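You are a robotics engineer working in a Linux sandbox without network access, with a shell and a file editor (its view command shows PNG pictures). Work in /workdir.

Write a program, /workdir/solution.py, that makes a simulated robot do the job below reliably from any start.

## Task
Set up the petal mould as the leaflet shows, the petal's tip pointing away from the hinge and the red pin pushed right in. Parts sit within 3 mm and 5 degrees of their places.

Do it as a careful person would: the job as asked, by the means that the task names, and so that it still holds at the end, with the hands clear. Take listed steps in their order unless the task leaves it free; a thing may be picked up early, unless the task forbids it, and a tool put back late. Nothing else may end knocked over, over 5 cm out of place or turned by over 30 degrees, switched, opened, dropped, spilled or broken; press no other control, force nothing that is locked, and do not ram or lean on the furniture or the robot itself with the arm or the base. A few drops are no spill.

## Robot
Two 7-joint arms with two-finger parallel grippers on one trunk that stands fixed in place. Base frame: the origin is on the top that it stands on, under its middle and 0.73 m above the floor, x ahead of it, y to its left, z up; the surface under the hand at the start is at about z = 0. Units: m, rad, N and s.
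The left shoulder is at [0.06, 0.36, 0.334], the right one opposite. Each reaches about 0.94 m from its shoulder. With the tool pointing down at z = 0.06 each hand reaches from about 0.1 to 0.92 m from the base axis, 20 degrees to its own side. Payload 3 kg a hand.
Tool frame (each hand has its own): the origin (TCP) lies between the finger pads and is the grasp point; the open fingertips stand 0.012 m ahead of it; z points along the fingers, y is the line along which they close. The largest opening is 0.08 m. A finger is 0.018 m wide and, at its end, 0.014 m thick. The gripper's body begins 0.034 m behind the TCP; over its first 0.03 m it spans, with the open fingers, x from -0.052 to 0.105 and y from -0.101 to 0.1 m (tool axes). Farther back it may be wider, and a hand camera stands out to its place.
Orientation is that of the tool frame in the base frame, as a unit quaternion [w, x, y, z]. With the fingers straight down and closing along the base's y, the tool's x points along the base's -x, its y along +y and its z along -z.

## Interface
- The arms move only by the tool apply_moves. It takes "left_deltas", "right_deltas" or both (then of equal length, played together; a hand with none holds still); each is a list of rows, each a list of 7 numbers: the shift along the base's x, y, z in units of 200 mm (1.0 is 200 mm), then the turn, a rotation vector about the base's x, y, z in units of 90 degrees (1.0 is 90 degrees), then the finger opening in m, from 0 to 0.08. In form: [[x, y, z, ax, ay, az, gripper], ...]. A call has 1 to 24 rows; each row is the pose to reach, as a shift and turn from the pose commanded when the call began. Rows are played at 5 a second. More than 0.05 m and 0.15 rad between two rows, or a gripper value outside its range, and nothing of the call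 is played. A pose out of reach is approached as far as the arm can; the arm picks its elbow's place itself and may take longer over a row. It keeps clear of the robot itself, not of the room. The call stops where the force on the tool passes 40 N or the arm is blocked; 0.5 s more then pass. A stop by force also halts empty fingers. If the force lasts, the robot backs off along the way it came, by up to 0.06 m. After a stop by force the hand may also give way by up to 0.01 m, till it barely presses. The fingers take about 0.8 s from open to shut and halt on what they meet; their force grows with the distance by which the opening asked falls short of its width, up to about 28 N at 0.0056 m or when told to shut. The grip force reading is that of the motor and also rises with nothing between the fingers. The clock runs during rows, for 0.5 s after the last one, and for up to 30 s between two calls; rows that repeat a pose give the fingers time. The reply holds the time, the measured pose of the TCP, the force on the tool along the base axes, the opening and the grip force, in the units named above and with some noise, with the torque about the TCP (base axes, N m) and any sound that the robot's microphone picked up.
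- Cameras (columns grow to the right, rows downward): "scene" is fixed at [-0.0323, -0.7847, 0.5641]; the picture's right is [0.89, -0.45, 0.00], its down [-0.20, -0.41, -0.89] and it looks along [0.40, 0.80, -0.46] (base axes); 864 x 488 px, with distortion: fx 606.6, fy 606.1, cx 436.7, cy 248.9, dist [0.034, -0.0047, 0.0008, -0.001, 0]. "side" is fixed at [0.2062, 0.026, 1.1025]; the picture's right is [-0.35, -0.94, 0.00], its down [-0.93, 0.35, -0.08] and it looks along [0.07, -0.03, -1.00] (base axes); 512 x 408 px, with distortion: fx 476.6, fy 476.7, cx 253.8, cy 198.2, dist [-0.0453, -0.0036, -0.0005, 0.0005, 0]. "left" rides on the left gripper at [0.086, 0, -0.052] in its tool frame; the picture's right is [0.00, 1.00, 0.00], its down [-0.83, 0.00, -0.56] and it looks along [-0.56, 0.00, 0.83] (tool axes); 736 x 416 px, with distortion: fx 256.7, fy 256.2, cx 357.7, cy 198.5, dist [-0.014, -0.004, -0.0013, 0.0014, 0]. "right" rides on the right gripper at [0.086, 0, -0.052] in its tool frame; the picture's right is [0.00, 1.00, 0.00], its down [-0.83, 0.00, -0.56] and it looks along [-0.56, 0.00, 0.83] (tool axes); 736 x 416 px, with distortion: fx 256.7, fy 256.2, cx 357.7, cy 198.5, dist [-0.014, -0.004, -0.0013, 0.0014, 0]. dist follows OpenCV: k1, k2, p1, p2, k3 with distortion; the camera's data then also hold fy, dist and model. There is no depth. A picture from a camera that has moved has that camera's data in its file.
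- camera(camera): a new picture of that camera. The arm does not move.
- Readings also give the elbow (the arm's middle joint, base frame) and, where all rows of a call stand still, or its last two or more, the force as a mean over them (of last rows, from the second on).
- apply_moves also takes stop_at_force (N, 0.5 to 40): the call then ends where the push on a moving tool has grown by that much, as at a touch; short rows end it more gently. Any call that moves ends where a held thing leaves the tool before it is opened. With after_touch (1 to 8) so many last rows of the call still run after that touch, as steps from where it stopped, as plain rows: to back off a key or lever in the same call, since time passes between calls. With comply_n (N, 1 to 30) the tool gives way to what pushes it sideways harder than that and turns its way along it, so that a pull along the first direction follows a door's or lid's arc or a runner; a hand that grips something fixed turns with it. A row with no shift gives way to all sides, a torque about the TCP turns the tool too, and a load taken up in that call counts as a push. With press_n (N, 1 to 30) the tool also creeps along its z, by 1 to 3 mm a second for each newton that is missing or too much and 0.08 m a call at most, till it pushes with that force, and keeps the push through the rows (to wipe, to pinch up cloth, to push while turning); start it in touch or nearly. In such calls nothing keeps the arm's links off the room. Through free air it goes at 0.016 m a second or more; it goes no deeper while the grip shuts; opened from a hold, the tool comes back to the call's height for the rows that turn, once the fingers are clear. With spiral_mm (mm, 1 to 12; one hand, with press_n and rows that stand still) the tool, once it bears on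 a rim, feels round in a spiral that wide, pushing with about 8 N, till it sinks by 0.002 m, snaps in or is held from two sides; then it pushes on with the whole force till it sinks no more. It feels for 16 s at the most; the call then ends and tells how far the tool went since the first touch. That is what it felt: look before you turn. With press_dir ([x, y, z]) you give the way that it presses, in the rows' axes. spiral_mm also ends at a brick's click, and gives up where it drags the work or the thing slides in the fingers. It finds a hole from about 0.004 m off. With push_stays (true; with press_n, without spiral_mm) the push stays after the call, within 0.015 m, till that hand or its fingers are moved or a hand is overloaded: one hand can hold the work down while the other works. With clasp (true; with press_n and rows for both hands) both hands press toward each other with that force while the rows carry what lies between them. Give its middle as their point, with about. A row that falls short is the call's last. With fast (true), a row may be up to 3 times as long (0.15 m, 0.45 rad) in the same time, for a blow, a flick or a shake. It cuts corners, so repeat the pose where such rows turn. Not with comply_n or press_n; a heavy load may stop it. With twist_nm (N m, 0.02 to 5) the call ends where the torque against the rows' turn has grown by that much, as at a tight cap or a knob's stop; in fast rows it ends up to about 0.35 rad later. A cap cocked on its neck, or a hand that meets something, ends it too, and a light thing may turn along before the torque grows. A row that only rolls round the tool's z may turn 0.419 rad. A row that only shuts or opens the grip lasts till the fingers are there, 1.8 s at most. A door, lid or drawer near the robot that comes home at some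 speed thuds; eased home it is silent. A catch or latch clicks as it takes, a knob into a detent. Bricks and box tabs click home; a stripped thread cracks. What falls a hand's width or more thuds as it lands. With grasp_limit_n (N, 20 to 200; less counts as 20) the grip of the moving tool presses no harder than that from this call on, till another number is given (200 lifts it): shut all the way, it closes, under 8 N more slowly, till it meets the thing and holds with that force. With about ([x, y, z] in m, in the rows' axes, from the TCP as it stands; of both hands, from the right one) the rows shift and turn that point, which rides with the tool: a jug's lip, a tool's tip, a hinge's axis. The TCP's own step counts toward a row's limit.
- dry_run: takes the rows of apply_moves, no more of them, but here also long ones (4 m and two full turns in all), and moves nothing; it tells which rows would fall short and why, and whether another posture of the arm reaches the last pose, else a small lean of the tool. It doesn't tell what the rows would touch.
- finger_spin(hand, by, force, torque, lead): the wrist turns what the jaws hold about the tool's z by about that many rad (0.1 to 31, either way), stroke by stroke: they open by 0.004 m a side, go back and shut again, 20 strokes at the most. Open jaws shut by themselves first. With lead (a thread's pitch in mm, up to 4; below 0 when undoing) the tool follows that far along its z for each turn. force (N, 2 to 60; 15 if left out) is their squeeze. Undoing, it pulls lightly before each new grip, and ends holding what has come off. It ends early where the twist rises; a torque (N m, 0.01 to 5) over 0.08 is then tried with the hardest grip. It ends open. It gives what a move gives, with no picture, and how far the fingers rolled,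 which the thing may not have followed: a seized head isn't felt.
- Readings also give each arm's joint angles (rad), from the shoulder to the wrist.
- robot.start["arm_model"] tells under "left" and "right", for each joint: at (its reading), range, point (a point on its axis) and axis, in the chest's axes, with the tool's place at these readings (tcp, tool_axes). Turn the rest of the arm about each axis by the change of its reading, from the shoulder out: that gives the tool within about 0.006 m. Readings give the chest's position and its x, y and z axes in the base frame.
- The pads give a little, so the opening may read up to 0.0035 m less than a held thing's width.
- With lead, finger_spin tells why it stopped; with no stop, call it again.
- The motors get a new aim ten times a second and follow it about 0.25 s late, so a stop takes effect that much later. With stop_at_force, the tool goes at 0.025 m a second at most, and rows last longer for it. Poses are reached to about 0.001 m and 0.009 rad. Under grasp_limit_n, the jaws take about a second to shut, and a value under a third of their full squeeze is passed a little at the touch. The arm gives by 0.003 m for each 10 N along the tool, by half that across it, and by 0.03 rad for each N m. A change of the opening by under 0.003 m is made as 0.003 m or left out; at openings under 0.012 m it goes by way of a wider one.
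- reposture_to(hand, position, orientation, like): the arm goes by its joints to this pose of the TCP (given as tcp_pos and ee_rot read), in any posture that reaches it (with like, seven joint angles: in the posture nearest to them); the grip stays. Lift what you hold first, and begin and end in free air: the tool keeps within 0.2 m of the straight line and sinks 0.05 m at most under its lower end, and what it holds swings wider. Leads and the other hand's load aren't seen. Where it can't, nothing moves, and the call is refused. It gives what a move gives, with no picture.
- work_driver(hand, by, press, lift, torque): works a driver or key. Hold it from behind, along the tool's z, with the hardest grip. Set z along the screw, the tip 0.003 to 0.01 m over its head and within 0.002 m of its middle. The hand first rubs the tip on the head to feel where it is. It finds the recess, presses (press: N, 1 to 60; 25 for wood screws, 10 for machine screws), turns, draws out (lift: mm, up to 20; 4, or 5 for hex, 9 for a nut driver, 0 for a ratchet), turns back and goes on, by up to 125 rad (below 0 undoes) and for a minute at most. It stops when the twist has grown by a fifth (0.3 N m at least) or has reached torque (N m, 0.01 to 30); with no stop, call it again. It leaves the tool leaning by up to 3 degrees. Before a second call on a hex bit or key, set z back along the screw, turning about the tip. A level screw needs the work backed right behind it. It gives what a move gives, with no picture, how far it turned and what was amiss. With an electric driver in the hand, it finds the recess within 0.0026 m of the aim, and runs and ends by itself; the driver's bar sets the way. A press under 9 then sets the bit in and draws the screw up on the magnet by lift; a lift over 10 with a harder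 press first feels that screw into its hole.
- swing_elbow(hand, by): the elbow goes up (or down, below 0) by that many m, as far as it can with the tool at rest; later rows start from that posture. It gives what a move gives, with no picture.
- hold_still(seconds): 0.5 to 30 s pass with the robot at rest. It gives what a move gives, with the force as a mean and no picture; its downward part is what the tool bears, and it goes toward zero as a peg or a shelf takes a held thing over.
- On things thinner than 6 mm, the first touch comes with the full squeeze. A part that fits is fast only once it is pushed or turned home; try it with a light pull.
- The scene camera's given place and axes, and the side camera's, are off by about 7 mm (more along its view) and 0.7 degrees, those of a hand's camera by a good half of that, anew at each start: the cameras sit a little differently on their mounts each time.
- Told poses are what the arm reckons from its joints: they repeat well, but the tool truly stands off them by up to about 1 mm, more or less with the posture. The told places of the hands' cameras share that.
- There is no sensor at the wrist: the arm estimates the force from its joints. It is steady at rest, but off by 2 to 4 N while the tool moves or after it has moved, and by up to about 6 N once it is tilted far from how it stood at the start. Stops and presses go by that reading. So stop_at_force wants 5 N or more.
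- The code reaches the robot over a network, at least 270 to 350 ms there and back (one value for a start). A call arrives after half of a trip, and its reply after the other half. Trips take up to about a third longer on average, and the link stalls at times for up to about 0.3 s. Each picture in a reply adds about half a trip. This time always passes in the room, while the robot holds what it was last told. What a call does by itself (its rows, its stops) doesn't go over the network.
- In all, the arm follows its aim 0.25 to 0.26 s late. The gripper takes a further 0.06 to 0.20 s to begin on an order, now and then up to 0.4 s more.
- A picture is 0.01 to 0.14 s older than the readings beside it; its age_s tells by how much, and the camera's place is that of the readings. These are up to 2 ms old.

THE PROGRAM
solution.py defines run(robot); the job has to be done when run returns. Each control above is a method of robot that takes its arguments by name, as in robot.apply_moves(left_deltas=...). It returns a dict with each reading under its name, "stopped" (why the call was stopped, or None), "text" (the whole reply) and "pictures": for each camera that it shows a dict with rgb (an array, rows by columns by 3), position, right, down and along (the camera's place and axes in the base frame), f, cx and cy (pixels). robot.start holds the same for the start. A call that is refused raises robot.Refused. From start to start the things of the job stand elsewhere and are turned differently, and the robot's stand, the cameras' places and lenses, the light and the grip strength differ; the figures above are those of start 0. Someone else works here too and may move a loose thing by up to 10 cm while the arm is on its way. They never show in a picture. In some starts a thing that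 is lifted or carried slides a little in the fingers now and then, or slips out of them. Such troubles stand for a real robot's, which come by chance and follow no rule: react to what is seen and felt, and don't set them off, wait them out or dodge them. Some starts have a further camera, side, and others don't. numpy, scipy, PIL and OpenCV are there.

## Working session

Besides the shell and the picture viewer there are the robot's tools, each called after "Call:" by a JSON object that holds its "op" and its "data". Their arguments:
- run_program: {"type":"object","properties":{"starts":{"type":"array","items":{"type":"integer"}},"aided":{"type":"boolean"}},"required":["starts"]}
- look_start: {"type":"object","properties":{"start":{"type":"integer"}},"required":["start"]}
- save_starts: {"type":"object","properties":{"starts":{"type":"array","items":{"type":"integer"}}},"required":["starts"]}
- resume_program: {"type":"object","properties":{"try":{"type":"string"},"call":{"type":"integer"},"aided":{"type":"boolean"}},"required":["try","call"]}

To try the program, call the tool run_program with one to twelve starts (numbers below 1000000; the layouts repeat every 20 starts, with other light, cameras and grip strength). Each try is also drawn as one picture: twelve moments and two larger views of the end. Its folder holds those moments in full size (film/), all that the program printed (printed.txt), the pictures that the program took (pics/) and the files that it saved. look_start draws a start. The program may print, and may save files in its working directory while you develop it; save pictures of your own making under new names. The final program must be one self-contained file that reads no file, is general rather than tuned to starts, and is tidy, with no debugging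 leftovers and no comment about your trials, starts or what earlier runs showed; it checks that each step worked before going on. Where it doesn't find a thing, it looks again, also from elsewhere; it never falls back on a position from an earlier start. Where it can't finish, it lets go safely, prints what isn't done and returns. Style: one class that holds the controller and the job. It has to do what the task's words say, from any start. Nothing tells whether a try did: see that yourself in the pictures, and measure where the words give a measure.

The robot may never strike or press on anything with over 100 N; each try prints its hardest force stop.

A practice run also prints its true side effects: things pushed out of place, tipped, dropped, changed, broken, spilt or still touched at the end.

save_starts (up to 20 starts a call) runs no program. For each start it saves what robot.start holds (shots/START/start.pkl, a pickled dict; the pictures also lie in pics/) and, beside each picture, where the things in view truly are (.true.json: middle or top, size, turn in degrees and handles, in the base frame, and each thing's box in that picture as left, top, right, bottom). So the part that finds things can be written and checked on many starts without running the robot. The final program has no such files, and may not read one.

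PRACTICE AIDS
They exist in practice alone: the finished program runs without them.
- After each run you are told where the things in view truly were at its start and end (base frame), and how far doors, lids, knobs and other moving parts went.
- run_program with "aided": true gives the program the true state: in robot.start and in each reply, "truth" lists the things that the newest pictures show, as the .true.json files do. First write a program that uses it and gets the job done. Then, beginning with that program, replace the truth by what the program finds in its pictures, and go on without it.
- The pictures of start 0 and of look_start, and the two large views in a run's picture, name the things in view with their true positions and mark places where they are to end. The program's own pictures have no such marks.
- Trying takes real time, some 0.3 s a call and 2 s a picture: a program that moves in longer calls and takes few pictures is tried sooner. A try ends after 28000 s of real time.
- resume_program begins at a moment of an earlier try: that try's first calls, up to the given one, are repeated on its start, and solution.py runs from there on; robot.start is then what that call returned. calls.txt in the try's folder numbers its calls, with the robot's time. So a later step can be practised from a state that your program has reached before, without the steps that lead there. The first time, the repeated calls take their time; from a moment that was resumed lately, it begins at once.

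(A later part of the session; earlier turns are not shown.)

```bash
cd /workdir; sed -n 1,330p src/c_job.py
```

```text
# ---------------------------------------------------------------- the parts' seats and grips

SIDES = {"left": 1, "right": -1}
OPEN = 0.08
SWIVEL = -0.3       # third joint at the stations; work at the mould drifts it upwards
WALL = (block((730, 750, -700, 800, 0, 400)), np.eye(4))


def grips(width, tips, headings, shifts, leans=(0,), aside=0, cost=0.0):
    """Tool poses in a part's frame, each with its width and cost. The first of the tips and shifts is the best.

    tips: heights of the fingers' lowest corner. shifts: along the part, towards the camera's side.
    """
    found = []
    for tip, heading, shift, lean in product(tips, headings, shifts, leans):
        height = tip + 12 * np.cos(lean * DEG) + 9.5 * abs(np.sin(lean * DEG))
        found.append(SimpleNamespace(
            pose=yawed(heading * DEG) @ tool_pose(np.array([shift, aside, height]) * MM, 0, lean * DEG), width=width * MM,
            cost=cost + 0.02 * abs(tip - tips[0]) + 0.01 * abs(shift - shifts[0]) + 0.02 * abs(lean)))
    return found


def seat(place, way_out, holds, spare_holds=(), spins=(0,), yaw=0.0):
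    """A part's place on the base, the move that frees it of its guides, and how it can be held.

    spare_holds: grips that only serve to move it aside. spins: turns about the vertical that leave it as it is.
    """
    return SimpleNamespace(pose=yawed(yaw, np.array(place) * MM), way_out=np.array(way_out) * MM, grips=holds,
                           all_grips=[*holds, *spare_holds], spins=[yawed(spin * DEG) for spin in spins])


ROUND, ENDS, ALONG = range(0, 360, 15), (0, 180), (0, 14, -14, 26, -26)
SEATS = {
    "grid": seat((5, 0, 20), (0, 0, 30), grips(56, (-2.5, 0.8), ENDS, ALONG, (0, 10)),
                 grips(56, (0.8,), ENDS, (40, -40), cost=0.5), ENDS),
    "sieve": seat((5, 0, 28), (0, 0, 22), grips(56, (0.8,), ENDS, ALONG + (-30,)),
                  grips(56, (0.8,), ENDS, (40, -40), cost=0.5), ENDS),
    "deckle": seat((5, 0, 34), (0, 0, 16), grips(56, (4,), ENDS, ALONG, (0, 10)),
                   grips(56, (4,), ENDS, (0, 20, -20, 45, -45), (0, -10), cost=0.5)
                   + grips(6.5, (4,), ENDS, (0,), aside=24.8, cost=1) + grips(6.5, (4,), ENDS, (0,), aside=-24.8, cost=1)
                   + grips(14.4, (4,), (90,), (0,), aside=62.8, cost=1.3) + grips(14.4, (4,), (270,), (0,), aside=-62.8, cost=1.3)),
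    "plunger": seat((5, 0, 34), (0, 0, 26), grips(18, (29,), ROUND, (0,), (0, 10))),
    "lever": seat((-7.6, 0, 82), (0, 0, 32), grips(16, (3,), ENDS, (26, 40, 12), (0, 10)),
                  grips(16, (3,), ENDS, (0, -25, 55, -55, 75, -75), cost=0.3)),
    "pin": seat((-99.7, -4.5, 92), (0, -50, 0), grips(18, (-8,), (180,), (25,)),
                grips(18, (-8,), (0,), (-24,), cost=0.5), yaw=np.pi / 2),
    "weight": seat((85.4, 0, 101.3), (0, 0, 30), grips(44, (4,), ROUND, (0,)), spins=ROUND),
}
STANDS = {"grid": (-50, 50, -20, 20, -10, 0), "sieve": (-50, 50, -20, 20, -10, 0), "pin": (-12, 25, -9, 9, -18, 3)}
FINGERTIPS = np.array(spots((-9, 9), (-1, 1), (12,))) * MM


# ---------------------------------------------------------------- the arms' reach

def wrist(hand, tool):
    """The camera's heading counted through the wrist's range, and the turn left to the range's nearer end."""
    middle = np.arctan2(tool[1, 3] - 0.36 * SIDES[hand], tool[0, 3] - 0.06) + (180 - 45 * SIDES[hand]) * DEG
    off = wrapped(yaw_of(tool) - middle)
    return middle + off, 164 * DEG - abs(off)


def ease(hand, tool):
    """How comfortably an arm takes a pose: below 0 if it can't, 1 at the most."""
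    radius = np.hypot(tool[0, 3] - 0.06, tool[1, 3] - 0.36 * SIDES[hand])
    return min(1.0, (wrist(hand, tool)[1] - 6 * DEG) / (25 * DEG), (radius - 0.29) / 0.02, (0.76 - radius) / 0.2)


def tween(hand, a, b, shares):
    """Poses between two tool poses, turning the way that the wrist allows."""
    headings = np.array([wrist(hand, end)[0] for end in (a, b)])
    tilts = np.array([turn_of(inverse(tool_pose((0, 0, 0), heading)) @ end) for heading, end in zip(headings, (a, b))])
    places = np.array([a[:3, 3], b[:3, 3]])
    return [tool_pose(mix @ places, mix @ headings) @ pose(turn=mix @ tilts) for mix in np.c_[1 - shares, shares]]


def steps_between(hand, a, b, stride, turn):
    angle = max(abs(wrist(hand, b)[0] - wrist(hand, a)[0]), apart(a, b)[1])
    return max(1, int(np.ceil(max(apart(a, b)[0] / stride, angle / turn))))


def at_least(frame, height):
    return raised(frame, max(0.0, height - frame[2, 3]))


def show(frame):  #dev
    return str(np.round(np.r_[frame[:3, 3] / MM, turn_of(frame) / DEG], 1).tolist())  #dev


def grade(r):  #dev
    return f"rank {r.rank:.2f} e {r.edges:.2f} c {r.colour:.2f} s {r.share:.2f}"  #dev


class PetalMould:
    """Drives both arms through the leaflet's steps."""

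    def __init__(self, robot):
        self.robot, self.reply = robot, robot.start
        self.aimed = {hand: self.tool(hand) for hand in SIDES}
        self.opening = dict.fromkeys(SIDES, OPEN)
        self.mount = dict.fromkeys(SIDES, np.eye(4))
        self.blue = dict.fromkeys(SIDES, np.array([67.0, 88.0, 113.0]))
        self.middle = 0.03          # y of the work's middle
        self.board = None           # the board's least and greatest x and y
        self.where = {}             # poses of the things that lie about
        self.seated = {}            # poses on the base of the parts that are in place
        self.stands = {}            # what the raised parts rest on
        self.held = None            # the part in the fingers: name, hand, pose in the tool, where it lay
        self.logfile = open("log.txt", "w", buffering=1)  #dev
        self.count = 0  #dev
        self.shots = []  #dev

    def log(self, *words):  #dev
        print(f"[{self.count} {self.reply['clock']:.0f}s]", *words, file=self.logfile)  #dev

    def shot(self, view, *items):  #dev
        import pickle  #dev
        self.shots.append((view.number, view.camera, view.opening, items, view.tool))  #dev
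        pickle.dump(self.shots, open("shots.pkl", "wb"))  #dev

    def save_state(self):  #dev
        import pickle  #dev
        pickle.dump({k: getattr(self, k) for k in "aimed opening mount blue middle board where seated stands count".split()}, open(f"state{self.count}.pkl", "wb"))  #dev
        self.log("state saved")  #dev

    # ------------------------------------------------------------ moving

    def tool(self, hand):
        frame = pose(self.reply[hand + "_tcp_pos"])
        frame[:3, :3] = Rotation.from_quat(np.roll(self.reply[hand + "_ee_rot"], -1)).as_matrix()
        return frame

    def width(self, hand):
        return self.reply[hand + "_gripper_width"]

    def play(self, hand, poses, **options):
        """Plays tool poses as one call. True if nothing stopped it."""
        start = self.aimed[hand]
        rows = [np.r_[(goal[:3, 3] - start[:3, 3]) / 0.2, turn_of(goal @ inverse(start)) / (np.pi / 2),
                      self.opening[hand]].tolist() for goal in poses]
        self.reply = self.robot.apply_moves(**{hand + "_deltas": rows}, **options)
        self.count += 1  #dev
        self.log("  move", hand, len(rows), show(self.tool(hand)), "err", show(pose(self.tool(hand)[:3, 3] - poses[-1][:3, 3], turn_of(self.tool(hand) @ inverse(poses[-1])))), "F", self.reply[hand + "_force"], "w", self.reply[hand + "_gripper_width"], "q", np.round(self.reply[hand + "_joint angles"], 2).tolist(), "elbow", np.round(np.array(self.reply[hand + "_elbow"]) * 1000).astype(int).tolist(), ";", self.reply["stopped"] or "")  #dev
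        for line in self.reply["text"].split("\n"):  #dev
            if not line.startswith(("clock", "left_", "right_", "chest", "stopped", "left joints", "right joints", "hardest press", "stops so far")):  #dev
                self.log("   TEXT", line[:300])  #dev
        arrived = not self.reply["stopped"] and near(self.tool(hand), poses[-1], 3 * MM, 2 * DEG)
        self.aimed[hand] = poses[-1] if arrived else self.tool(hand)
        return not self.reply["stopped"]

    def glide(self, hand, goal, **options):
        """A straight move that starts and ends gently. True if it got there."""
        start = self.aimed[hand]
        pieces = -(-steps_between(hand, start, goal, 0.032, 0.12) // 21)
        for stop in tween(hand, start, goal, np.arange(1, pieces + 1) / pieces):
            count = min(steps_between(hand, self.aimed[hand], stop, 0.032, 0.12), 21) + 2
            rise = np.arange(1, count + 1)
            shares = np.cumsum(np.minimum(np.minimum(rise, rise[::-1]), 3))
            poses = tween(hand, self.aimed[hand], stop, np.r_[shares / shares[-1], 1])
            if not self.play(hand, poses, **options) or not near(self.tool(hand), stop, 5 * MM, 3 * DEG):
                return False
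        return True

    def set_fingers(self, hand, opening):
        self.opening[hand] = round(min(opening, OPEN), 3)
        self.play(hand, [self.aimed[hand]])

    def swivel(self, hand):
        return self.reply[hand + "_joint angles"][2]

    def square_elbow(self, hand):
        """Undoes the drift of the elbow, which would in time swing the forearm into the room."""
        q, tool = self.reply[hand + "_joint angles"], self.aimed[hand]
        try:
            self.reply = self.robot.reposture_to(
                hand=hand, position=tool[:3, 3].tolist(),
                orientation=np.roll(Rotation.from_matrix(tool[:3, :3]).as_quat(), 1).tolist(),
                like=[q[0] + q[2] - SWIVEL, q[1] * np.cos(q[2]), SWIVEL, q[3], 0.0, q[5], q[6]])
        except self.robot.Refused:
            self.log("reposture refused")  #dev
            return
        self.aimed[hand] = self.tool(hand)
        self.count += 1  #dev
        self.log("  squared", hand, show(inverse(tool) @ self.tool(hand)), "q3", q[2], "->", self.swivel(hand), self.reply["stopped"] or "")  #dev

    def things(self, *without):
        """(shape, pose) of all that is known to lie about or to sit on the base."""
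        poses = {**self.where, **{name: self.where["base"] @ on for name, on in self.seated.items()}}
        return [(SHAPES[name], frame) for name, frame in poses.items() if name not in without]

    def obstacles(self, hand, *without):
        other = "left" if hand == "right" else "right"
        stands = [stand for name, stand in self.stands.items()
                  if not (name in without and name in self.where and near(stand[1], self.where[name], 0.01, np.inf))]
        return self.things(*without) + stands + [WALL, (hand_model(OPEN), self.tool(other))]

    def is_free(self, hand, stops, margin):
        obstacles = self.obstacles(hand)
        riders = [(hand_model(round(self.width(hand), 2)), np.eye(4))]
        if self.held:
            riders.append((SHAPES[self.held.name], self.held.pose))
        for a, b in zip(stops, stops[1:]):
            for tool in tween(hand, a, b, np.linspace(0, 1, steps_between(hand, a, b, 0.015, 0.12) + 1)):
                if any(clearance(shape, tool @ on, obstacles, margin) < margin for shape, on in riders):
                    return False
        return True

    def travel(self, hand, goal):
        """Up, across and down to a pose, by the lowest way that is free. True if it got there."""
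        if abs(self.swivel(hand)) > 1.2 and apart(self.aimed[hand], goal)[0] > 0.15:
            self.glide(hand, at_least(self.aimed[hand], 0.24))
            self.square_elbow(hand)
        start, margin = self.aimed[hand], 0.012 if self.held else 0.02
        for height in np.arange(min(start[2, 3], goal[2, 3]), 0.36, 0.015):
            a, b = at_least(start, height), at_least(goal, height)
            halfway = tween(hand, a, b, np.array([0.5]))[0]
            inward = pose((min(0.0, 0.38 - halfway[0, 3]), 0, 0))
            for stops in ([a, b], [a, inward @ halfway, b]):
                if self.is_free(hand, stops, margin):
                    return all(near(self.aimed[hand], stop, MM, DEG / 2) or self.glide(hand, stop)
                               for stop in stops + [goal])
        self.log("no way", hand, show(goal))  #dev
        return False

    def station(self, hand):
        return tool_pose((0.38, self.middle + 0.31 * SIDES[hand], 0.28), np.pi, 15 * DEG)

    def withdraw(self):
        for hand in SIDES:
            if self.travel(hand, self.station(hand)) and abs(self.swivel(hand) - SWIVEL) > 0.25:
                self.square_elbow(hand)
            if self.opening[hand] < OPEN:
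                self.set_fingers(hand, OPEN)

    # ------------------------------------------------------------ seeing

    def look(self, hand):
        picture = self.robot.camera(camera=hand)["pictures"][hand]
        view = make_view(picture, self.tool(hand), self.width(hand), self.mount[hand], self.blue[hand])
        self.blue[hand] = view.blue
        self.count += 1  #dev
        view.number, view.opening = self.count, self.width(hand)  #dev
        return view

    def spot(self, name, views, anywhere=False):
        """Looks for a thing in the views and notes where it lies. True if it shows."""
        riders = {part: (SHAPES[part], on) for part, on in self.seated.items() if name == "base"}
        results = [search(view, name, self.things(name, *riders), self.where.get(name), anywhere, riders.values())
                   for view in views]
        best = max(filter(None, results), key=lambda result: result.rank, default=None)
        for view, r in zip(views, results):  #dev
            if r is best and r:  #dev
                self.log("spot", name, view.number, show(r.pose), grade(r), "MOVED" if name in self.where and not near(r.pose, self.where[name], 0.008, 3) else "")  #dev
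                self.shot(view, (name, r.pose))  #dev
        if best is None or best.rank < FOUND:
            return False
        self.where[name] = best.pose
        return True

    def confirm(self, name, views):
        """True if a thing plainly shows where it was last seen."""
        for view in views:
            seen = fit(view, SHAPES[name], self.where[name], SEATED * 2, self.things(name), spans=(3, 2, 1.5))
            if seen.rank > 0.62 and near(seen.pose, self.where[name], 3 * MM, 3 * DEG):
                return True
        return False

    def survey(self):
        """Takes both hands to their stations and finds all that still lies about."""
        self.withdraw()
        views = [self.look(hand) for hand in SIDES]
        for name in LOOKS:
            if name in self.seated or (name in self.where and (self.confirm(name, views) or self.spot(name, views))):
                continue
            if not self.spot(name, views, anywhere=True) and name in SEATS:
                self.where.pop(name, None)
        return views

    def calibrate_hand(self, hand):
        """Finds how a hand's camera sits on its mount, from three views of the base."""
        for _ in range(3):
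            views = [self.look(hand)]
            self.spot("base", views)
            x, y = self.where["base"][:2, 3]
            for goal in (tool_pose((x + 0.015, y, 0.17), np.pi, 10 * DEG),
                         tool_pose((x, y, 0.17), np.pi - SIDES[hand] * np.pi / 2)):
                self.travel(hand, goal)
                views.append(self.look(hand))
            mount, base, quality = calibrate(views, SHAPES["base"], flattened(self.where["base"], (0,)))
            self.log("calibrated", hand, show(mount), show(base), round(quality, 2))  #dev
            self.withdraw()
            if quality > 0.65:
                self.mount[hand], self.where["base"] = mount, base
                return
        raise RuntimeError(f"the {hand} camera could not be calibrated")

    def prepare(self):
        for hand in SIDES:
            self.glide(hand, at_least(pose((0.38 - self.aimed[hand][0, 3], 0, 0)) @ self.aimed[hand], 0.28))
        self.survey()
        if "base" not in self.where:
            raise RuntimeError("the mould's base was not found")
        self.middle = self.where["base"][1, 3]
        self.withdraw()
        for hand in SIDES:
            self.calibrate_hand(hand)
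        self.board = board_extent(self.survey())
        self.log("board", self.board)  #dev
        self.stands = {name: (block(box), self.where[name]) for name, box in STANDS.items() if name in self.where}

    def see_base(self, view):
        """Measures the base anew. True if enough of it shows where it was."""
        others = self.things("base")
        if self.held:
            others.append((SHAPES[self.held.name], view.tool @ self.held.pose))
        result = fit(view, SHAPES["base"], flattened(self.where["base"], (0,)), slack_of((3, 3, 0.3), (0.03, 0.03, 1)), others)
        self.log("base", view.number, show(result.pose), grade(result))  #dev
        self.shot(view, ("base", result.pose))  #dev
        good = result.edges > 0.55 and result.share > 0.1
        if good:
            self.where["base"] = result.pose
        return good

    def see_held(self, view):
        """Measures how the part sits in the fingers, which leave it free to slide and to pitch."""
        held = self.held
        results = []
        for x, pitch in product((0, 6, -6), (0, 7, -7)):
            start = view.tool @ pose((x * MM, 0, 0), (0, pitch * DEG, 0)) @ held.pose
```

```bash
cd /workdir; sed -n 331,660p src/c_job.py
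```

```text
            results.append(fit(view, SHAPES[held.name], start, GRIPPED, self.things(), pivot=inverse(held.pose)))
            if results[0].edges > 0.72:
                break
        best = max(results, key=lambda result: result.edges + 0.05 * (result is results[0]))
        seen = inverse(view.tool) @ best.pose
        self.log("held", view.number, "slid", show(seen @ inverse(held.pose)), grade(best), [r is best for r in results].index(True))  #dev
        self.shot(view, (held.name, best.pose))  #dev
        if best.edges > 0.45:
            held.pose = seen
        return best.edges > 0.45

    # ------------------------------------------------------------ choosing a grip

    def merit(self, hand, tool, opening, *without):
        """How good a place for a gripping hand this is: below 0 if it is none, 2 at the most."""
        comfort = min(ease(hand, tool), ((tool[1, 3] - self.middle) * SIDES[hand] + 0.3) / 0.2)
        if comfort < 0:
            return comfort
        shape = hand_model(round(min(opening, OPEN), 3))
        room = (clearance(shape, tool, self.obstacles(hand, *without), 0.012) - 0.003) / 0.009
        return room if room < 0 else room + comfort

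    def goal(self, name):
        return self.where["base"] @ SEATS[name].pose

    def off_seat(self, name, frame):
        """Distance and angle of a pose from the part's seat."""
        return min((apart(self.goal(name) @ spin, frame) for spin in SEATS[name].spins), key=lambda gap: gap[1])

    def ways_in(self, name):
        """The ways to hold a part as it is put in its seat."""
        goal = self.where["base"] @ pose(3 * MM * unit(SEATS[name].way_out)) @ SEATS[name].pose
        ways, known = [], {}
        for hand, grip in product(SIDES, SEATS[name].grips):
            options = []
            for spin in SEATS[name].spins:
                tool = goal @ spin @ grip.pose
                key = (hand, (np.round(tool, 5) + 0.0).tobytes())
                if key not in known:
                    known[key] = self.merit(hand, tool, grip.width + 0.010, name, *self.seated)
                options.append((known[key], (inverse(self.where["base"]) @ tool)[0, 0], spin))
            merit, _, spin = max(options, key=lambda option: option[:2])
            if merit >= 0:
                ways.append(SimpleNamespace(hand=hand, grip=grip, spin=spin, merit=merit - grip.cost))
        return sorted(ways, key=lambda way: -way.merit)

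    def best_pick(self, name, lying, ways):
        """The best of the ways to hold a part that can also take it where it lies, or None."""
        floor = min(BOARD, carried(lying, SHAPES[name].sparse)[:, 2].min()) - 0.5 * MM
        under = self.seated if self.off_seat(name, lying)[0] < 0.03 else ()
        best, top = None, -np.inf
        for way, (spare, cost) in product(ways, ((0.016, 0.0), (0.008, 0.5))):
            tool, opening = lying @ way.grip.pose, way.grip.width + spare
            if way.merit + 2 - cost > top and carried(tool, FINGERTIPS)[:, 2].min() > floor:
                merit = self.merit(way.hand, tool, opening, name, *under)
                if merit >= 0 and way.merit + merit - cost > top:
                    top = way.merit + merit - cost
                    best = SimpleNamespace(**{**vars(way), "opening": opening, "merit": top})
        return best

    def free_spots(self, name, around):
        """Poses on the board with room about them, the nearest to a pose first."""
        shape, (low, high) = SHAPES[name], self.board
        places = spots(np.arange(low[0], high[0], 0.02), np.arange(low[1], high[1], 0.02), (BOARD - shape.sparse[:, 2].min(),))
        for place in sorted(places, key=lambda place: np.linalg.norm(place - around[:3, 3])):
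            for yaw in np.arange(0, 360, 30) * DEG:
                frame = yawed(yaw, place)
                outline = carried(frame, 0.8 * shape.sparse)[:, :2]
                if ((outline > low) & (outline < high)).all() and clearance(shape, frame, self.things(name)) > 0.025 \
                        and clearance(shape, frame, self.stands.values()) > 0.008:
                    yield frame

    def way_aside(self, name, away_from=None):
        """A way to move a part to a spot from which it can be put in its seat, or None."""
        lying, ways_in = self.where[name], self.ways_in(name)
        picks = [self.best_pick(name, lying, [SimpleNamespace(hand=hand, grip=grip, merit=-grip.cost)])
                 for hand, grip in product(SIDES, SEATS[name].all_grips)]
        picks = sorted(filter(None, picks), key=lambda way: -way.merit)
        best, top = None, -np.inf
        for frame in self.free_spots(name, lying) if picks else ():
            cost = 5 * apart(frame, lying)[0]
            if picks[0].merit + 2 + ways_in[0].merit + 2 - cost < top + 0.5:
                break
            if away_from and clearance(SHAPES[name], frame, [(SHAPES[away_from], self.where[away_from])], 0.04) < 0.032:
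                continue
            later = self.best_pick(name, frame, ways_in)
            way = later and self.best_pick(name, frame, picks)
            if way and way.merit + later.merit - cost - 0.1 * apart(frame, lying)[1] > top:
                best, top = way, way.merit + later.merit - cost - 0.1 * apart(frame, lying)[1]
                best.spot = frame
        return best

    # ------------------------------------------------------------ handling a part

    def holds(self):
        return abs(self.width(self.held.hand) - self.held.width + 1.5 * MM) < 3.5 * MM

    def approach(self, name, ways):
        """Goes over a part and looks at it from close by. The way to take it from there, or None."""
        way = self.best_pick(name, self.where[name], ways)
        for _ in range(3):
            if way is None:
                break
            hand, lying = way.hand, self.where[name]
            self.log("way", name, hand, show(way.grip.pose), way.opening, round(way.merit, 2))  #dev
            over = tool_pose(lying[:3, 3] + (0, 0, way.grip.pose[2, 3] + 0.075), yaw_of(lying @ way.grip.pose), 10 * DEG)
            if not self.travel(hand, over) or not self.spot(name, [self.look(hand)]):
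                break
            way = self.best_pick(name, self.where[name], [way for way in ways if way.hand == hand])
            if way and near(over, self.where[name] @ way.grip.pose, 0.1, 40 * DEG):
                return way
        return None

    def pick(self, name, ways):
        """Grips and lifts a part. The way in which it is held, or None."""
        way = self.approach(name, ways)
        if way is None:
            return None
        hand, opening = way.hand, way.opening
        self.set_fingers(hand, opening)
        if not self.glide(hand, raised(self.where[name] @ way.grip.pose, 0.04)):
            return None
        self.glide(hand, self.where[name] @ way.grip.pose, stop_at_force=8)
        view = self.look(hand)
        seen = fit(view, SHAPES[name], self.where[name], slack_of((2, 2, 1), (0.5, 0.5, 1)), self.things(name))
        self.log("check", view.number, show(inverse(self.where[name]) @ seen.pose), grade(seen))  #dev
        self.shot(view, (name, seen.pose))  #dev
        if seen.edges > 0.5 and near(self.tool(hand), seen.pose @ way.grip.pose, 4 * MM, 4 * DEG):
            self.where[name] = seen.pose
            if not near(self.tool(hand), seen.pose @ way.grip.pose, 1.3 * MM, 1.5 * DEG):
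                self.glide(hand, seen.pose @ way.grip.pose, stop_at_force=8)
            self.set_fingers(hand, 0.0)
            self.held = SimpleNamespace(name=name, hand=hand, width=way.grip.width, lay=seen.pose,
                                        pose=inverse(self.tool(hand)) @ seen.pose)
            if self.holds() and self.glide(hand, raised(self.aimed[hand], 0.02)) and self.holds():
                del self.where[name]
                return way
            self.held = None
            self.set_fingers(hand, opening)
        self.glide(hand, raised(self.aimed[hand], 0.04))
        return None

    def let_go(self):
        """Opens the fingers a little and lifts them off the part."""
        held, self.held = self.held, None
        self.where[held.name] = self.tool(held.hand) @ held.pose
        self.set_fingers(held.hand, held.width + 0.010)
        self.glide(held.hand, raised(self.aimed[held.hand], 0.04))

    def put_down(self, frame):
        """Sets the held part down at a pose. False if it is still in the fingers."""
        hand = self.held.hand
        if self.travel(hand, raised(frame, 0.02) @ inverse(self.held.pose)):
            self.see_held(self.look(hand))
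            self.glide(hand, raised(frame, 0.015) @ inverse(self.held.pose))
            self.glide(hand, raised(frame, -1.5 * MM) @ inverse(self.held.pose), stop_at_force=6)
        elif self.holds():
            return False
        self.let_go()
        return True

    def aim(self, spin, offset):
        """The tool's pose that puts the held part at an offset, in the base's axes, from its seat."""
        return self.where["base"] @ pose(offset) @ SEATS[self.held.name].pose @ spin @ inverse(self.held.pose)

    def line_up(self, spin):
        """Measures the base from beside it, then brings the held part in front of its guides."""
        hand, out = self.held.hand, SEATS[self.held.name].way_out
        beside = out + ((0, 0.0, 0.03) if self.held.name == "pin" else (0, 0.075, 0.03))
        for _ in range(3):
            if not self.travel(hand, self.aim(spin, beside)):
                return False
            view = self.look(hand)
            if not self.see_held(view):
                return False
            if self.see_base(view):
                break
            self.spot("base", [self.look(either) for either in SIDES], anywhere=True)
        else:
            return False
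        if not self.travel(hand, self.aim(spin, out + 0.008 * unit(out))):
            return False
        for _ in range(3):
            view = self.look(hand)
            if not self.see_held(view):
                return False
            self.see_base(view)
            self.log("off", show(inverse(self.aim(spin, out) @ self.held.pose) @ view.tool @ self.held.pose))  #dev
            steady = near(view.tool, self.aim(spin, out + 0.008 * unit(out)), 2.5 * MM, 1.5 * DEG)
            if not self.glide(hand, self.aim(spin, out if steady else out + 0.008 * unit(out))):
                return False
            if steady:
                return True
        return False

    def insert(self, spin):
        """Puts the held part in its seat. True if it went all the way."""
        name, hand = self.held.name, self.held.hand
        out = SEATS[name].way_out
        for _ in range(3):
            if not self.line_up(spin):
                return False
            self.glide(hand, self.aim(spin, -1.2 * MM * unit(out)), stop_at_force=8)
            if not self.holds():
                return False
            view = self.look(hand)
            self.see_held(view)
            self.see_base(view)
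            short = carried(inverse(self.where["base"]), (view.tool @ self.held.pose)[:3, 3]) - SEATS[name].pose[:3, 3]
            self.log("short", np.round(short / MM, 1))  #dev
            if short @ unit(out) < 2 * MM:
                return True
            self.glide(hand, pose(self.where["base"][:3, :3] @ (out - short @ unit(out) * unit(out))) @ self.aimed[hand])
        return False

    def press_pin(self):
        """Pinches the pin home between its head and the far cheek, so that the loose base takes no push."""
        pinches = {(hand, heading): tool_pose(np.array([-86.4, -10, 92]) * MM, heading * DEG)
                   for hand, heading in product(SIDES, (-5, 175))}
        hand, heading = max(pinches, key=lambda key: min(ease(key[0], self.where["base"] @ pinches[key]), 0.3) - key[1] / 3600)
        pinch = pinches[hand, heading]
        self.withdraw()
        if not self.travel(hand, self.where["base"] @ raised(pinch, 0.06)) or not self.see_base(self.look(hand)):
            return hand
        self.glide(hand, self.where["base"] @ raised(pinch, 0.035))
        if self.glide(hand, self.where["base"] @ pinch, stop_at_force=8):
            self.see_base(self.look(hand))  #dev
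            self.set_fingers(hand, 0.0)
            self.play(hand, [self.aimed[hand]] * 3)
            self.log("pinched", self.width(hand), self.reply[hand + "_grip_force"])  #dev
            self.see_base(self.look(hand))  #dev
            self.set_fingers(hand, OPEN)
        self.glide(hand, raised(self.aimed[hand], 0.04))
        return hand

    def inspect(self, name, hand):
        """Looks at a part from above the mould. True if it sits in its seat."""
        heading = yaw_of(self.where["base"]) + (np.pi if hand == "left" else 0)
        height = max(0.135, self.goal(name)[2, 3] + 0.07)
        place = self.goal(name)[:3, 3] * (1, 1, 0) + (0, 0, height)
        if self.opening[hand] < OPEN:
            self.set_fingers(hand, OPEN)
        if not self.travel(hand, tool_pose(place, heading, 10 * DEG)):
            return False
        view = self.look(hand)
        if not self.see_base(view):
            return False
        shape, others = SHAPES[name], self.things(name)
        home = fit(view, shape, self.goal(name), SEATED, others, spans=(3, 2, 1.5))
        starts = [self.where[name] @ yawed(flip) for flip in LOOKS[name].flips]
        rivals = [fit(view, shape, start, slack_of((2, 2, 2), (1, 1, 2)), others) for start in starts]
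        seen = max([home] + rivals, key=lambda result: result.rank + 0.03 * (result is home))
        gap, angle = self.off_seat(name, seen.pose)
        self.log("inspect", name, view.number, show(inverse(self.goal(name)) @ seen.pose), grade(seen), [round(r.rank, 2) for r in [home] + rivals])  #dev
        self.shot(view, (name, seen.pose))  #dev
        if seen.rank < FOUND:
            return False
        self.where[name] = seen.pose
        if gap > 2.5 * MM or (angle > 3 * DEG and name != "weight"):
            return False
        self.seated[name] = inverse(self.where["base"]) @ self.where.pop(name)
        return True

    # ------------------------------------------------------------ the job

    def make_room(self, name, neighbours):
        """Moves a part that is awkward to take, or else a neighbour of it, to a handy spot. False if it can't."""
        gaps = {other: clearance(SHAPES[name], self.where[name], [(SHAPES[other], self.where[other])], 0.08)
                for other in SEATS if neighbours and other in self.where and other != name}
        for other in [name] + sorted((other for other in gaps if gaps[other] < 0.08), key=gaps.get):
            way = self.way_aside(other, None if other == name else name)
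            if way:
                self.log("aside", other, show(way.spot))  #dev
                if self.pick(other, [way]) and not self.put_down(way.spot):
                    self.put_down(self.held.lay)
                return True
        return False

    def fit_part(self, name):
        for attempt in range(8):
            self.save_state()  #dev
            if name not in self.where:
                raise RuntimeError(f"the {name} was not found")
            ways = self.ways_in(name)
            way = self.best_pick(name, self.where[name], ways)
            if way is None:
                if not self.make_room(name, neighbours=True):
                    raise RuntimeError(f"there is no room to take the {name}")
            elif attempt == 0 and way.merit < ways[0].merit + 0.7 and self.make_room(name, neighbours=False):
                pass
            elif way := self.pick(name, ways):
                if self.insert(way.spin):
                    self.let_go()
                    self.inspect(name, way.hand)
                elif self.holds():
                    self.put_down(self.held.lay)
                else:
                    self.let_go()
            if self.held:
                raise RuntimeError(f"the {name} could not be put down")
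            self.survey()
            if name in self.seated:
                return
        raise RuntimeError(f"the {name} could not be put in")

    def work(self):
        try:
            if RESUME:  #dev
                import pickle  #dev
                vars(self).update(pickle.load(open(RESUME, "rb")))  #dev
                self.survey()  #dev
            else:  #dev
                self.prepare()  #dev
            #final self.prepare()
            for name in SEATS:
                if name not in self.seated:
                    self.fit_part(name)
        except (RuntimeError, self.robot.Refused) as trouble:
            print("Not done:", trouble)


RESUME = None  #dev


def run(robot):
    PetalMould(robot).work()
```

```bash
cd /workdir; cat dev.py; cat lg.sh ev.sh; cat ov.py; cat t_plan.py; ls runs; ls runs/013*/state*
```

```text
import json,glob,cv2,numpy as np,time
np.set_printoptions(suppress=True,precision=2,linewidth=200)
exec(open('src/a_geometry.py').read()+open('src/b_vision.py').read()+open('src/c_job.py').read())
from mont import mont
M=SHAPES
def pic(f):
    j=json.load(open(f[:-4]+'.json')); j['rgb']=cv2.imread(f)[...,::-1].copy(); return j
def V(f,mount=np.eye(4),opening=0.08):
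    p=pic(f); told=pose(p['position']); told[:3,:3]=np.column_stack([p['right'],p['down'],p['along']]); v=make_view(p,told@inverse(pose((0.0865, 0, -0.052), (0, -34.2 * DEG, 0)) @ yawed(np.pi / 2)),opening,mount,np.array([67.,88,113])); v.bgr=p['rgb'][...,::-1].copy(); v.name=f.split('/')[-1][:-4]; return v
def F(d): return [f for f in sorted(glob.glob(f'runs/{d}*/pics/*.png')) if '/000_' not in f]
NAMES={'drain grid':'grid','wire sieve plate':'sieve','petal deckle':'deckle','petal plunger':'plunger','press lever':'lever','hinge pin':'pin','iron weight':'weight','mould base':'base','petal mould leaflet':'leaflet'}
def truth(i):
    d={}
    for f in glob.glob(f'shots/{i%20}/pics/*.true.json'):
        for t in json.load(open(f))['things']:
            if t['name'] in NAMES:
                n=NAMES[t['name']]; c=np.array(t['centre'],float)
                if n!='pin': c[2]-=t['size'][2]/2
                d[n]=yawed(0 if n=='pin' else np.radians(t['yaw']),c)
    d['leaflet']=d['leaflet']@yawed(np.pi/2)@pose((-0.0965,0,0))
    d['base']=yawed(-np.pi/2,(0.275,d['grid'][1,3]-0.285,0.009))
    return d
def draw(v,items,s=1,box=None,mask=False):
    im=v.bgr.copy()
    if mask: im[(v.free<0.5)&(cv2.dilate(v.free,np.ones((3,3)))>0.5)]=(0,0,255)
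    box=np.array(box if box is not None else (0,0,736,416))
    im=cv2.resize(im[box[1]:box[3],box[0]:box[2]],None,fx=s,fy=s,interpolation=cv2.INTER_CUBIC)
    for k,(sh,T) in enumerate(items):
        i,_=shown_edges(v,sh,T,[it for j,it in enumerate(items) if j!=k])
        for u in (project(v,carried(T,sh.points[i]))-box[:2]+0.5)*s-0.5: cv2.circle(im,(int(u[0]*16),int(u[1]*16)),8,(0,255,0),-1,cv2.LINE_AA,4)
    cv2.putText(im,v.name,(3,14),0,0.5,(0,255,255),1); return im
def show(T): return np.r_[T[:3,3]*1000,np.degrees(yaw_of(T)),np.degrees(tilt_of(T))]
import pickle
def RV(run,n):
    """view n of a run with its calibrated camera, and the items fitted in it"""
    d=glob.glob(f'runs/{int(run):03d}_*')[0] if str(run).isdigit() else glob.glob(f'runs/{run}')[0]
    S=[s for s in pickle.load(open(d+'/shots.pkl','rb')) if s[0]==n]
    cams=[int(l.split()[0]) for l in open(d+'/calls.txt') if 'camera' in l]
    pics=[f for f in sorted(glob.glob(d+'/pics/*.png'),key=lambda f:int(f.split('/')[-1].split('_')[0])) if '/000_' not in f]
    v=V(pics[cams.index(n)-len(cams)],opening=S[0][2] if S else 0.08); items={}
    for s in S:
        v.camera=s[1]; items.update(dict(s[3]))
        if len(s)>4: v.tool=s[4]
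    v.name=str(n); return v,items
#!/bin/bash
# lg.sh RUN [from] [to] : log without routine lines
f=$(ls -d /workdir/runs/$1* | head -1)/log.txt
awk -v a=${2:-0} -v b=${3:-99999} '{n=substr($1,2)+0} n>=a && n<=b' $f | grep -vE "^\[[0-9]+ [0-9]+s\]   move.*(q3 [-0-9.]+|;) $" | awk '!/ spot / || /MOVED/ || $(NF-6)<0.6' | grep -vE "base .* rank 0.00|hardest press|stops so far" | sed -E 's/, /,/g; s/rank/r/; s/ q7? .*stopped in/ STOP/; s/\((left|right) hand\): the//; s/np.float64//g; s/^\[([0-9]+) [0-9]+s\] +/\1 /; s/-0\.0([],])/0\1/g; s/\.0([],])/\1/g; s/^([0-9]+) (base|held|check) [0-9]+/\1 \2/' | cut -c1-170
#!/bin/bash
# ev.sh RUN... : only the notable events
for r in "$@"; do for d in /workdir/runs/$r*; do echo "== $(basename $d)"; ./lg.sh $(basename $d) 2>/dev/null | grep -E "left the tool|blocked|TEXT|aside|no way|refused|inspect|MOVED|pinched|NOTE| spot .* r 0\.[0-4]" | sed -E 's/ err \[[^]]*\] F \[[^]]*\]//; s/; the commanded.*//' | awk '!(/inspect/ && $(NF-7)>0.6 && 0)' | cut -c1-130; done; done
"""ov.py RUN cols scale crop|- n n n : overlays of fitted models on the run's pictures"""
from dev import *
import sys,pickle
d=glob.glob(f'runs/{int(sys.argv[1]):03d}_*')[0] if sys.argv[1].isdigit() else glob.glob(f'runs/{sys.argv[1]}')[0]
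cols=int(sys.argv[2]); sc=float(sys.argv[3]); box=None if sys.argv[4]=='-' else [int(x) for x in sys.argv[4].split(',')]
S=pickle.load(open(d+'/shots.pkl','rb'))
cams=[int(l.split()[0]) for l in open(d+'/calls.txt') if 'camera' in l]
pics=[f for f in sorted(glob.glob(d+'/pics/*.png'),key=lambda f:int(f.split('/')[-1].split('_')[0])) if '/000_' not in f]
ims=[]
for a in sys.argv[5:]:
    n=int(a.rstrip('r')); f=pics[cams.index(n)-len(cams)]
    ss=[s for s in S if s[0]==n]
    v=V(f,opening=ss[0][2] if ss else 0.08); items={}
    for s in ss: v.camera=s[1]; items.update(dict(s[3]))
    v.name=str(n)
    ims.append(draw(v,[] if a.endswith('r') else [(M[k],T) for k,T in items.items()],sc,box))
mont(ims,'v/m.png',cols)
from dev import *
import sys
class R: start={'clock':0,**{h+'_tcp_pos':[0,0,0] for h in SIDES},**{h+'_ee_rot':[0,0,1,0] for h in SIDES}}
def job(i):
    j=PetalMould(R()); T=truth(i); j.where=dict(T); j.middle=T['base'][1,3]
    j.tool=lambda h: j.station(h)
    j.stands={name: (block(box), j.where[name]) for name, box in STANDS.items()}
    j.board=np.array([[0.187,j.middle-0.408],[0.513,j.middle+0.398]])
    return j
def desc(w): return f'{w.hand[0]} h{np.degrees(yaw_of(w.grip.pose)):.0f} x{w.grip.pose[0,3]*1000:.0f} z{w.grip.pose[2,3]*1000:.0f} l{np.degrees(np.arcsin(w.grip.pose[2,0])):.0f} o{w.opening*1000:.0f} m{w.merit:.1f}'
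if __name__=='__main__':
  for i in range(20):
    j=job(i); s=''; t=time.time()
    for n in SEATS:
        for k in range(3):
            w=j.best_pick(n,j.where[n],j.ways_in(n))
            if w and (k or w.merit>=j.ways_in(n)[0].merit+0.7): break
            def pick(o,ways):
                global s
                s+=f'  ASIDE {o} {desc(ways[0])} {show(j.where[o])} -> {show(ways[0].spot)}'; j.where[o]=ways[0].spot
            j.pick=pick
            try: j.make_room(n,w is None)
            except RuntimeError as e: s+=' !!'+str(e); break
        if not w or w.merit<2.6 or k: s+=f' | {n[:3]} '+('NONE' if w is None else desc(w))
        j.seated[n]=SEATS[n].pose; del j.where[n]
    print(i,s,f'{time.time()-t:.0f}s')
002_start1
003_start1
004_start14
005_start0
005_start16
005_start9
006_start7
007_start11
008_start11
009_start11
010_start11
011_start11
012_start11
013_start20
013_start22
013_start23
013_start28
runs/013_start20/state115.pkl
runs/013_start20/state142.pkl
runs/013_start20/state168.pkl
runs/013_start20/state191.pkl
runs/013_start20/state218.pkl
runs/013_start20/state24.pkl
runs/013_start20/state49.pkl
runs/013_start20/state71.pkl
runs/013_start20/state96.pkl
runs/013_start22/state117.pkl
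runs/013_start22/state143.pkl
runs/013_start22/state167.pkl
runs/013_start22/state193.pkl
runs/013_start22/state24.pkl
runs/013_start22/state49.pkl
runs/013_start22/state72.pkl
runs/013_start22/state97.pkl
runs/013_start23/state119.pkl
runs/013_start23/state146.pkl
runs/013_start23/state164.pkl
runs/013_start23/state189.pkl
runs/013_start23/state244.pkl
runs/013_start23/state25.pkl
runs/013_start23/state304.pkl
runs/013_start23/state315.pkl
runs/013_start23/state347.pkl
runs/013_start23/state361.pkl
runs/013_start23/state50.pkl
runs/013_start23/state74.pkl
runs/013_start23/state93.pkl
runs/013_start28/state117.pkl
runs/013_start28/state141.pkl
runs/013_start28/state165.pkl
runs/013_start28/state192.pkl
runs/013_start28/state24.pkl
runs/013_start28/state42.pkl
runs/013_start28/state67.pkl
runs/013_start28/state90.pkl
```

```bash
cd /workdir; ./lg.sh 013_start23 189 362 | cut -c1-150 | head -120
```

```text
189 state saved
189 way pin right [-25,0,4,0,180,0] 0.034 2.26
191 spot pin 191 [452.3,-121.4,27,0,0,-0.1] r 0.85 e 0.86 c 1.00 s 0.97 MOVED
195 check [-0.6,0.3,0.5,0,-0.1,0.2] r 0.52 e 0.65 c 0.84 s 0.79
202 held slid [0.6,-0.6,-0.3,0,0.5,-0.1] r 0.60 e 0.74 c 0.99 s 0.44 0
202 base [276.7,-16.5,9,0,0,-90.1] r 0.60 e 0.75 c 1.00 s 0.40
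205 held slid [0.3,0.3,-0.1,0,0.5,-0.3] r 0.50 e 0.65 c 0.95 s 0.44 0
205 base [277,-16.3,9.1,0,0,-90.1] r 0.52 e 0.73 c 1.00 s 0.25
205 off [-8.3,-0.6,-0.1,0,0.5,0.6]
207 move right 5 [245.3,84.1,104.6,0.4,178.9,-0.4] err [-4.6,0.2,-0.2,-0.2,0.1,0.1] F [-1,0.8,-1.2] w 0.0168 STOP row 5  force on the tool changed by 
208 held slid [1,0.1,-1.7,0,-5.8,0] r 0.27 e 0.50 c 0.78 s 0.24 2
208 base [277.3,-15.9,8.9,0,0,-90.6] r 0.57 e 0.75 c 1.00 s 0.35
208 short [ 0.2 -5.4  4. ]
213 held slid [-0.5,-0.2,1.3,0,7.3,0.5] r 0.50 e 0.66 c 0.91 s 0.45 1
213 base [277.3,-16,9.1,0,0,-90.6] r 0.59 e 0.78 c 1.00 s 0.34
217 held slid [-0.4,0.1,0.5,0,-1.3,-0.2] r 0.42 e 0.55 c 0.94 s 0.44 0
217 base [278.3,-15.9,9,0,0,-90.6] r 0.53 e 0.74 c 1.00 s 0.25
217 off [-8.2,-0.3,0.1,-0.2,-1.2,0.1]
219 move right 5 [247.4,85.1,104.9,0.4,178.6,-0.4] err [-4.6,0.6,0.1,-0.3,0,0.3] F [-0.4,3.9,-1] w 0.0168 STOP row 5  force on the tool changed by as 
220 held slid [-0.7,-0.4,0.5,0,0.2,-0.1] r 0.37 e 0.52 c 1.00 s 0.26 0
220 base [278.7,-15.6,8.8,0,0,-91.3] r 0.57 e 0.75 c 1.00 s 0.35
220 short [ 0.2 -4.3 -0.2]
225 held slid [1,0.1,-0.5,0,-0.8,0.1] r 0.54 e 0.70 c 0.93 s 0.45 0
225 base [279.2,-15.8,9,0,0,-91.3] r 0.60 e 0.75 c 1.00 s 0.41
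228 held slid [-0.6,0.1,0.1,0,0.5,0.2] r 0.37 e 0.49 c 0.92 s 0.46 0
228 base [279.7,-15.8,9.2,0,0,-91.3] r 0.51 e 0.72 c 1.00 s 0.25
228 off [-8.1,-1,-0.8,-0.1,0.3,-0.2]
230 move right 5 [250.2,85,104.9,1.1,179.1,-0.2] err [-4,-0.2,0,-0.1,0.3,0.3] F [-1.1,1.4,0.3] w 0.0168 STOP row 5  force on the tool changed by as mu
231 held slid [1.3,0.2,-1.4,0,-5.7,0] r 0.26 e 0.48 c 0.78 s 0.24 2
231 base [279.5,-15.4,9,0,0,-91.7] r 0.58 e 0.76 c 1.00 s 0.35
231 short [ 0.3 -4.3  3.8]
236 held slid [4.2,0,-1.2,0,8.2,0] r 0.44 e 0.59 c 0.90 s 0.45 4
238 move right 4 [432.3,-120.6,39.1,-0.7,176.2,0] err [-0.3,0.1,11.8,-0.1,0.1,0] F [-2.2,-1,-0.7] w 0.0168 STOP row 2  force on the tool passed its li
244 spot pin 244 [464.4,-120.3,27,0,0,-10.9] r 0.64 e 0.64 c 1.00 s 0.98 MOVED
244 state saved
244 way pin right [-25,0,4,0,180,0] 0.034 3.21
250 check [-0.3,0.3,1.9,0,0.2,-0.2] r 0.63 e 0.69 c 0.97 s 0.76
257 held slid [1.6,0.1,-1.5,0,2.7,-0.1] r 0.52 e 0.74 c 0.87 s 0.42 1
257 base [279.9,-15.7,9,0,0,-91.6] r 0.61 e 0.77 c 1.00 s 0.39
260 held slid [-4.4,-0.1,3.3,0,-5.8,-0.2] r 0.45 e 0.57 c 0.98 s 0.43 2
260 base [280.6,-15.6,9.2,0,0,-91.6] r 0.51 e 0.72 c 1.00 s 0.25
260 off [-4.7,-0.3,-1.3,0.1,-5.6,0.2]
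262 held slid [-1.2,0,1.1,0,-2.8,-0.3] r 0.40 e 0.50 c 1.00 s 0.41 0
262 base [280.1,-15.8,9.1,0,0,-91.6] r 0.51 e 0.73 c 1.00 s 0.25
262 off [-6.7,0,-0.1,0.1,-2.7,0.1]
264 held slid [1,-0.2,-0.5,0,-0.2,-0.2] r 0.37 e 0.47 c 1.00 s 0.40 0
264 base [280,-16.5,8.9,0,0,-91.7] r 0.52 e 0.74 c 1.00 s 0.24
264 off [-8.7,1.1,0.5,-0.2,-0.3,0.5]
266 move right 5 [210.1,86.2,107,-3.5,-174.3,0.2] err [-42,1.5,-0.4,-0.2,-0.3,0] F [-0.8,0.7,-1.6] w 0.0166 STOP row 2  force on the tool changed by a
267 held slid [-1,-0.3,0.5,0,-0.3,0.3] r 0.51 e 0.64 c 1.00 s 0.41 0
267 base [282.9,-15.3,9.2,0,0,-93.2] r 0.52 e 0.76 c 1.00 s 0.23
267 short [  2.7 -45.2  -1. ]
272 held slid [-0.4,0.1,0.4,0,-0.1,0.1] r 0.53 e 0.67 c 1.00 s 0.40 0
272 base [282.7,-15.2,9.1,0,0,-93.2] r 0.59 e 0.77 c 1.00 s 0.35
276 held slid [0.1,0.1,-0.4,0,0.2,-0.3] r 0.41 e 0.52 c 1.00 s 0.39 0
276 base [283.3,-15.9,9,0,0,-93.2] r 0.50 e 0.73 c 1.00 s 0.23
276 off [-9.1,0.7,0.4,0.2,0.5,0.4]
278 move right 5 [216.2,88.1,108.2,-5.7,-173.4,-0.7] err [-40.6,2.1,0.1,0.3,0.4,-0.1] F [-0.9,-0.1,-2.8] w 0.0166 STOP row 2  force on the tool change
279 held slid [0.6,-0.3,0,0,0,0.4] r 0.59 e 0.74 c 1.00 s 0.41 0
279 base [285.7,-14.7,9.1,0,0,-94.7] r 0.53 e 0.75 c 1.00 s 0.24
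279 short [  3.3 -45.   -0.2]
284 held slid [-0.5,0.3,0.3,0,-0.5,0.1] r 0.60 e 0.75 c 1.00 s 0.40 0
284 base [285.9,-14.8,9,0,0,-94.7] r 0.59 e 0.77 c 1.00 s 0.34
288 held slid [0.2,0.1,-0.7,0,0.2,-0.3] r 0.42 e 0.54 c 1.00 s 0.39 0
288 base [286.5,-15.7,8.9,0,0,-94.7] r 0.52 e 0.75 c 1.00 s 0.23
288 off [-9.2,0.6,0.7,-0.1,-0.2,0.2]
290 move right 5 [221.7,90.2,107.2,-7.3,-173.7,-0.2] err [-41.2,3.3,-0.3,-0.1,-0.2,0.2] F [-2.9,0.7,-1.1] w 0.0166 STOP row 2  force on the tool chang
291 held slid [-0.1,-0.2,0.3,0,-0.1,0.2] r 0.59 e 0.75 c 1.00 s 0.40 0
291 base [286.8,-14.6,9.2,0,0,-95] r 0.51 e 0.72 c 1.00 s 0.25
291 short [  1.6 -40.7  -0.8]
296 held slid [0.7,0.3,-0.1,0,-0.4,-0.1] r 0.49 e 0.73 c 0.84 s 0.39 0
304 state saved
304 way pin right [-25,0,4,0,180,0] 0.034 3.19
306 spot pin 306 [463.5,-119.9,21.1,1.3,5.1,0.5] r 0.45 e 0.56 c 1.00 s 0.97 MOVED
310 check [0.6,-0.5,0.8,0,0.1,0.7] r 0.14 e 0.19 c 0.75 s 0.79
315 state saved
315 way pin right [-25,0,4,0,180,0] 0.034 3.19
317 spot pin 317 [458.6,-121.6,29.8,-0.7,10.3,0.5] r 0.74 e 0.85 c 1.00 s 0.95 MOVED
321 check [0.1,0.5,1.3,0,0.1,0.1] r 0.64 e 0.72 c 0.95 s 0.79
328 held slid [1.5,0,-0.7,0,0,0] r 0.53 e 0.66 c 1.00 s 0.44 0
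328 base [286.6,-14.6,9.2,0,0,-95] r 0.61 e 0.77 c 1.00 s 0.41
331 held slid [0.3,-0.2,-0.1,0,1.7,0.1] r 0.47 e 0.66 c 0.88 s 0.44 0
331 base [286.9,-14.8,9.2,0,0,-95] r 0.52 e 0.74 c 1.00 s 0.25
331 off [-8.9,-0.2,-0.8,-0.1,1.8,-0.1]
333 held slid [-0.7,0.1,0.3,0,-0.4,0.1] r 0.60 e 0.76 c 0.96 s 0.44 0
333 base [287.3,-14.8,9.2,0,0,-95] r 0.52 e 0.73 c 1.00 s 0.26
333 off [-8.1,-0.1,0,-0.1,-0.5,-0.4]
336 held slid [-0.2,0.1,0.1,0,0.4,0] r 0.39 e 0.57 c 0.99 s 0.24 0
336 base [287.2,-14.4,9,0,0,-95.4] r 0.58 e 0.76 c 1.00 s 0.35
336 short [ 0.2 -1.3  0.6]
343 base [286.5,-14.8,9.3,0,0,-95.4] r 0.63 e 0.77 c 1.00 s 0.45
343 inspect pin 343 [-0.1,-0.5,0,0,0,-0.1] r 0.69 e 0.80 c 1.00 s 0.53 [(0.69),(0.71)]
343 no way left [380,294.1,280,0,-165,0]
347 state saved
347 way weight left [0,0,16,180,0,0] 0.06 4.0
354 check [0.8,-0.9,-0.3,-0.1,0.1,0] r 0.00 e 0.16 c 0.00 s 1.00
361 spot weight 360 [461.6,66.1,9,0,0,0.6] r 0.94 e 0.94 c 1.00 s 1.00 MOVED
361 state saved
361 way weight left [0,0,16,23.5,178.5,0] 0.06 4.0
```

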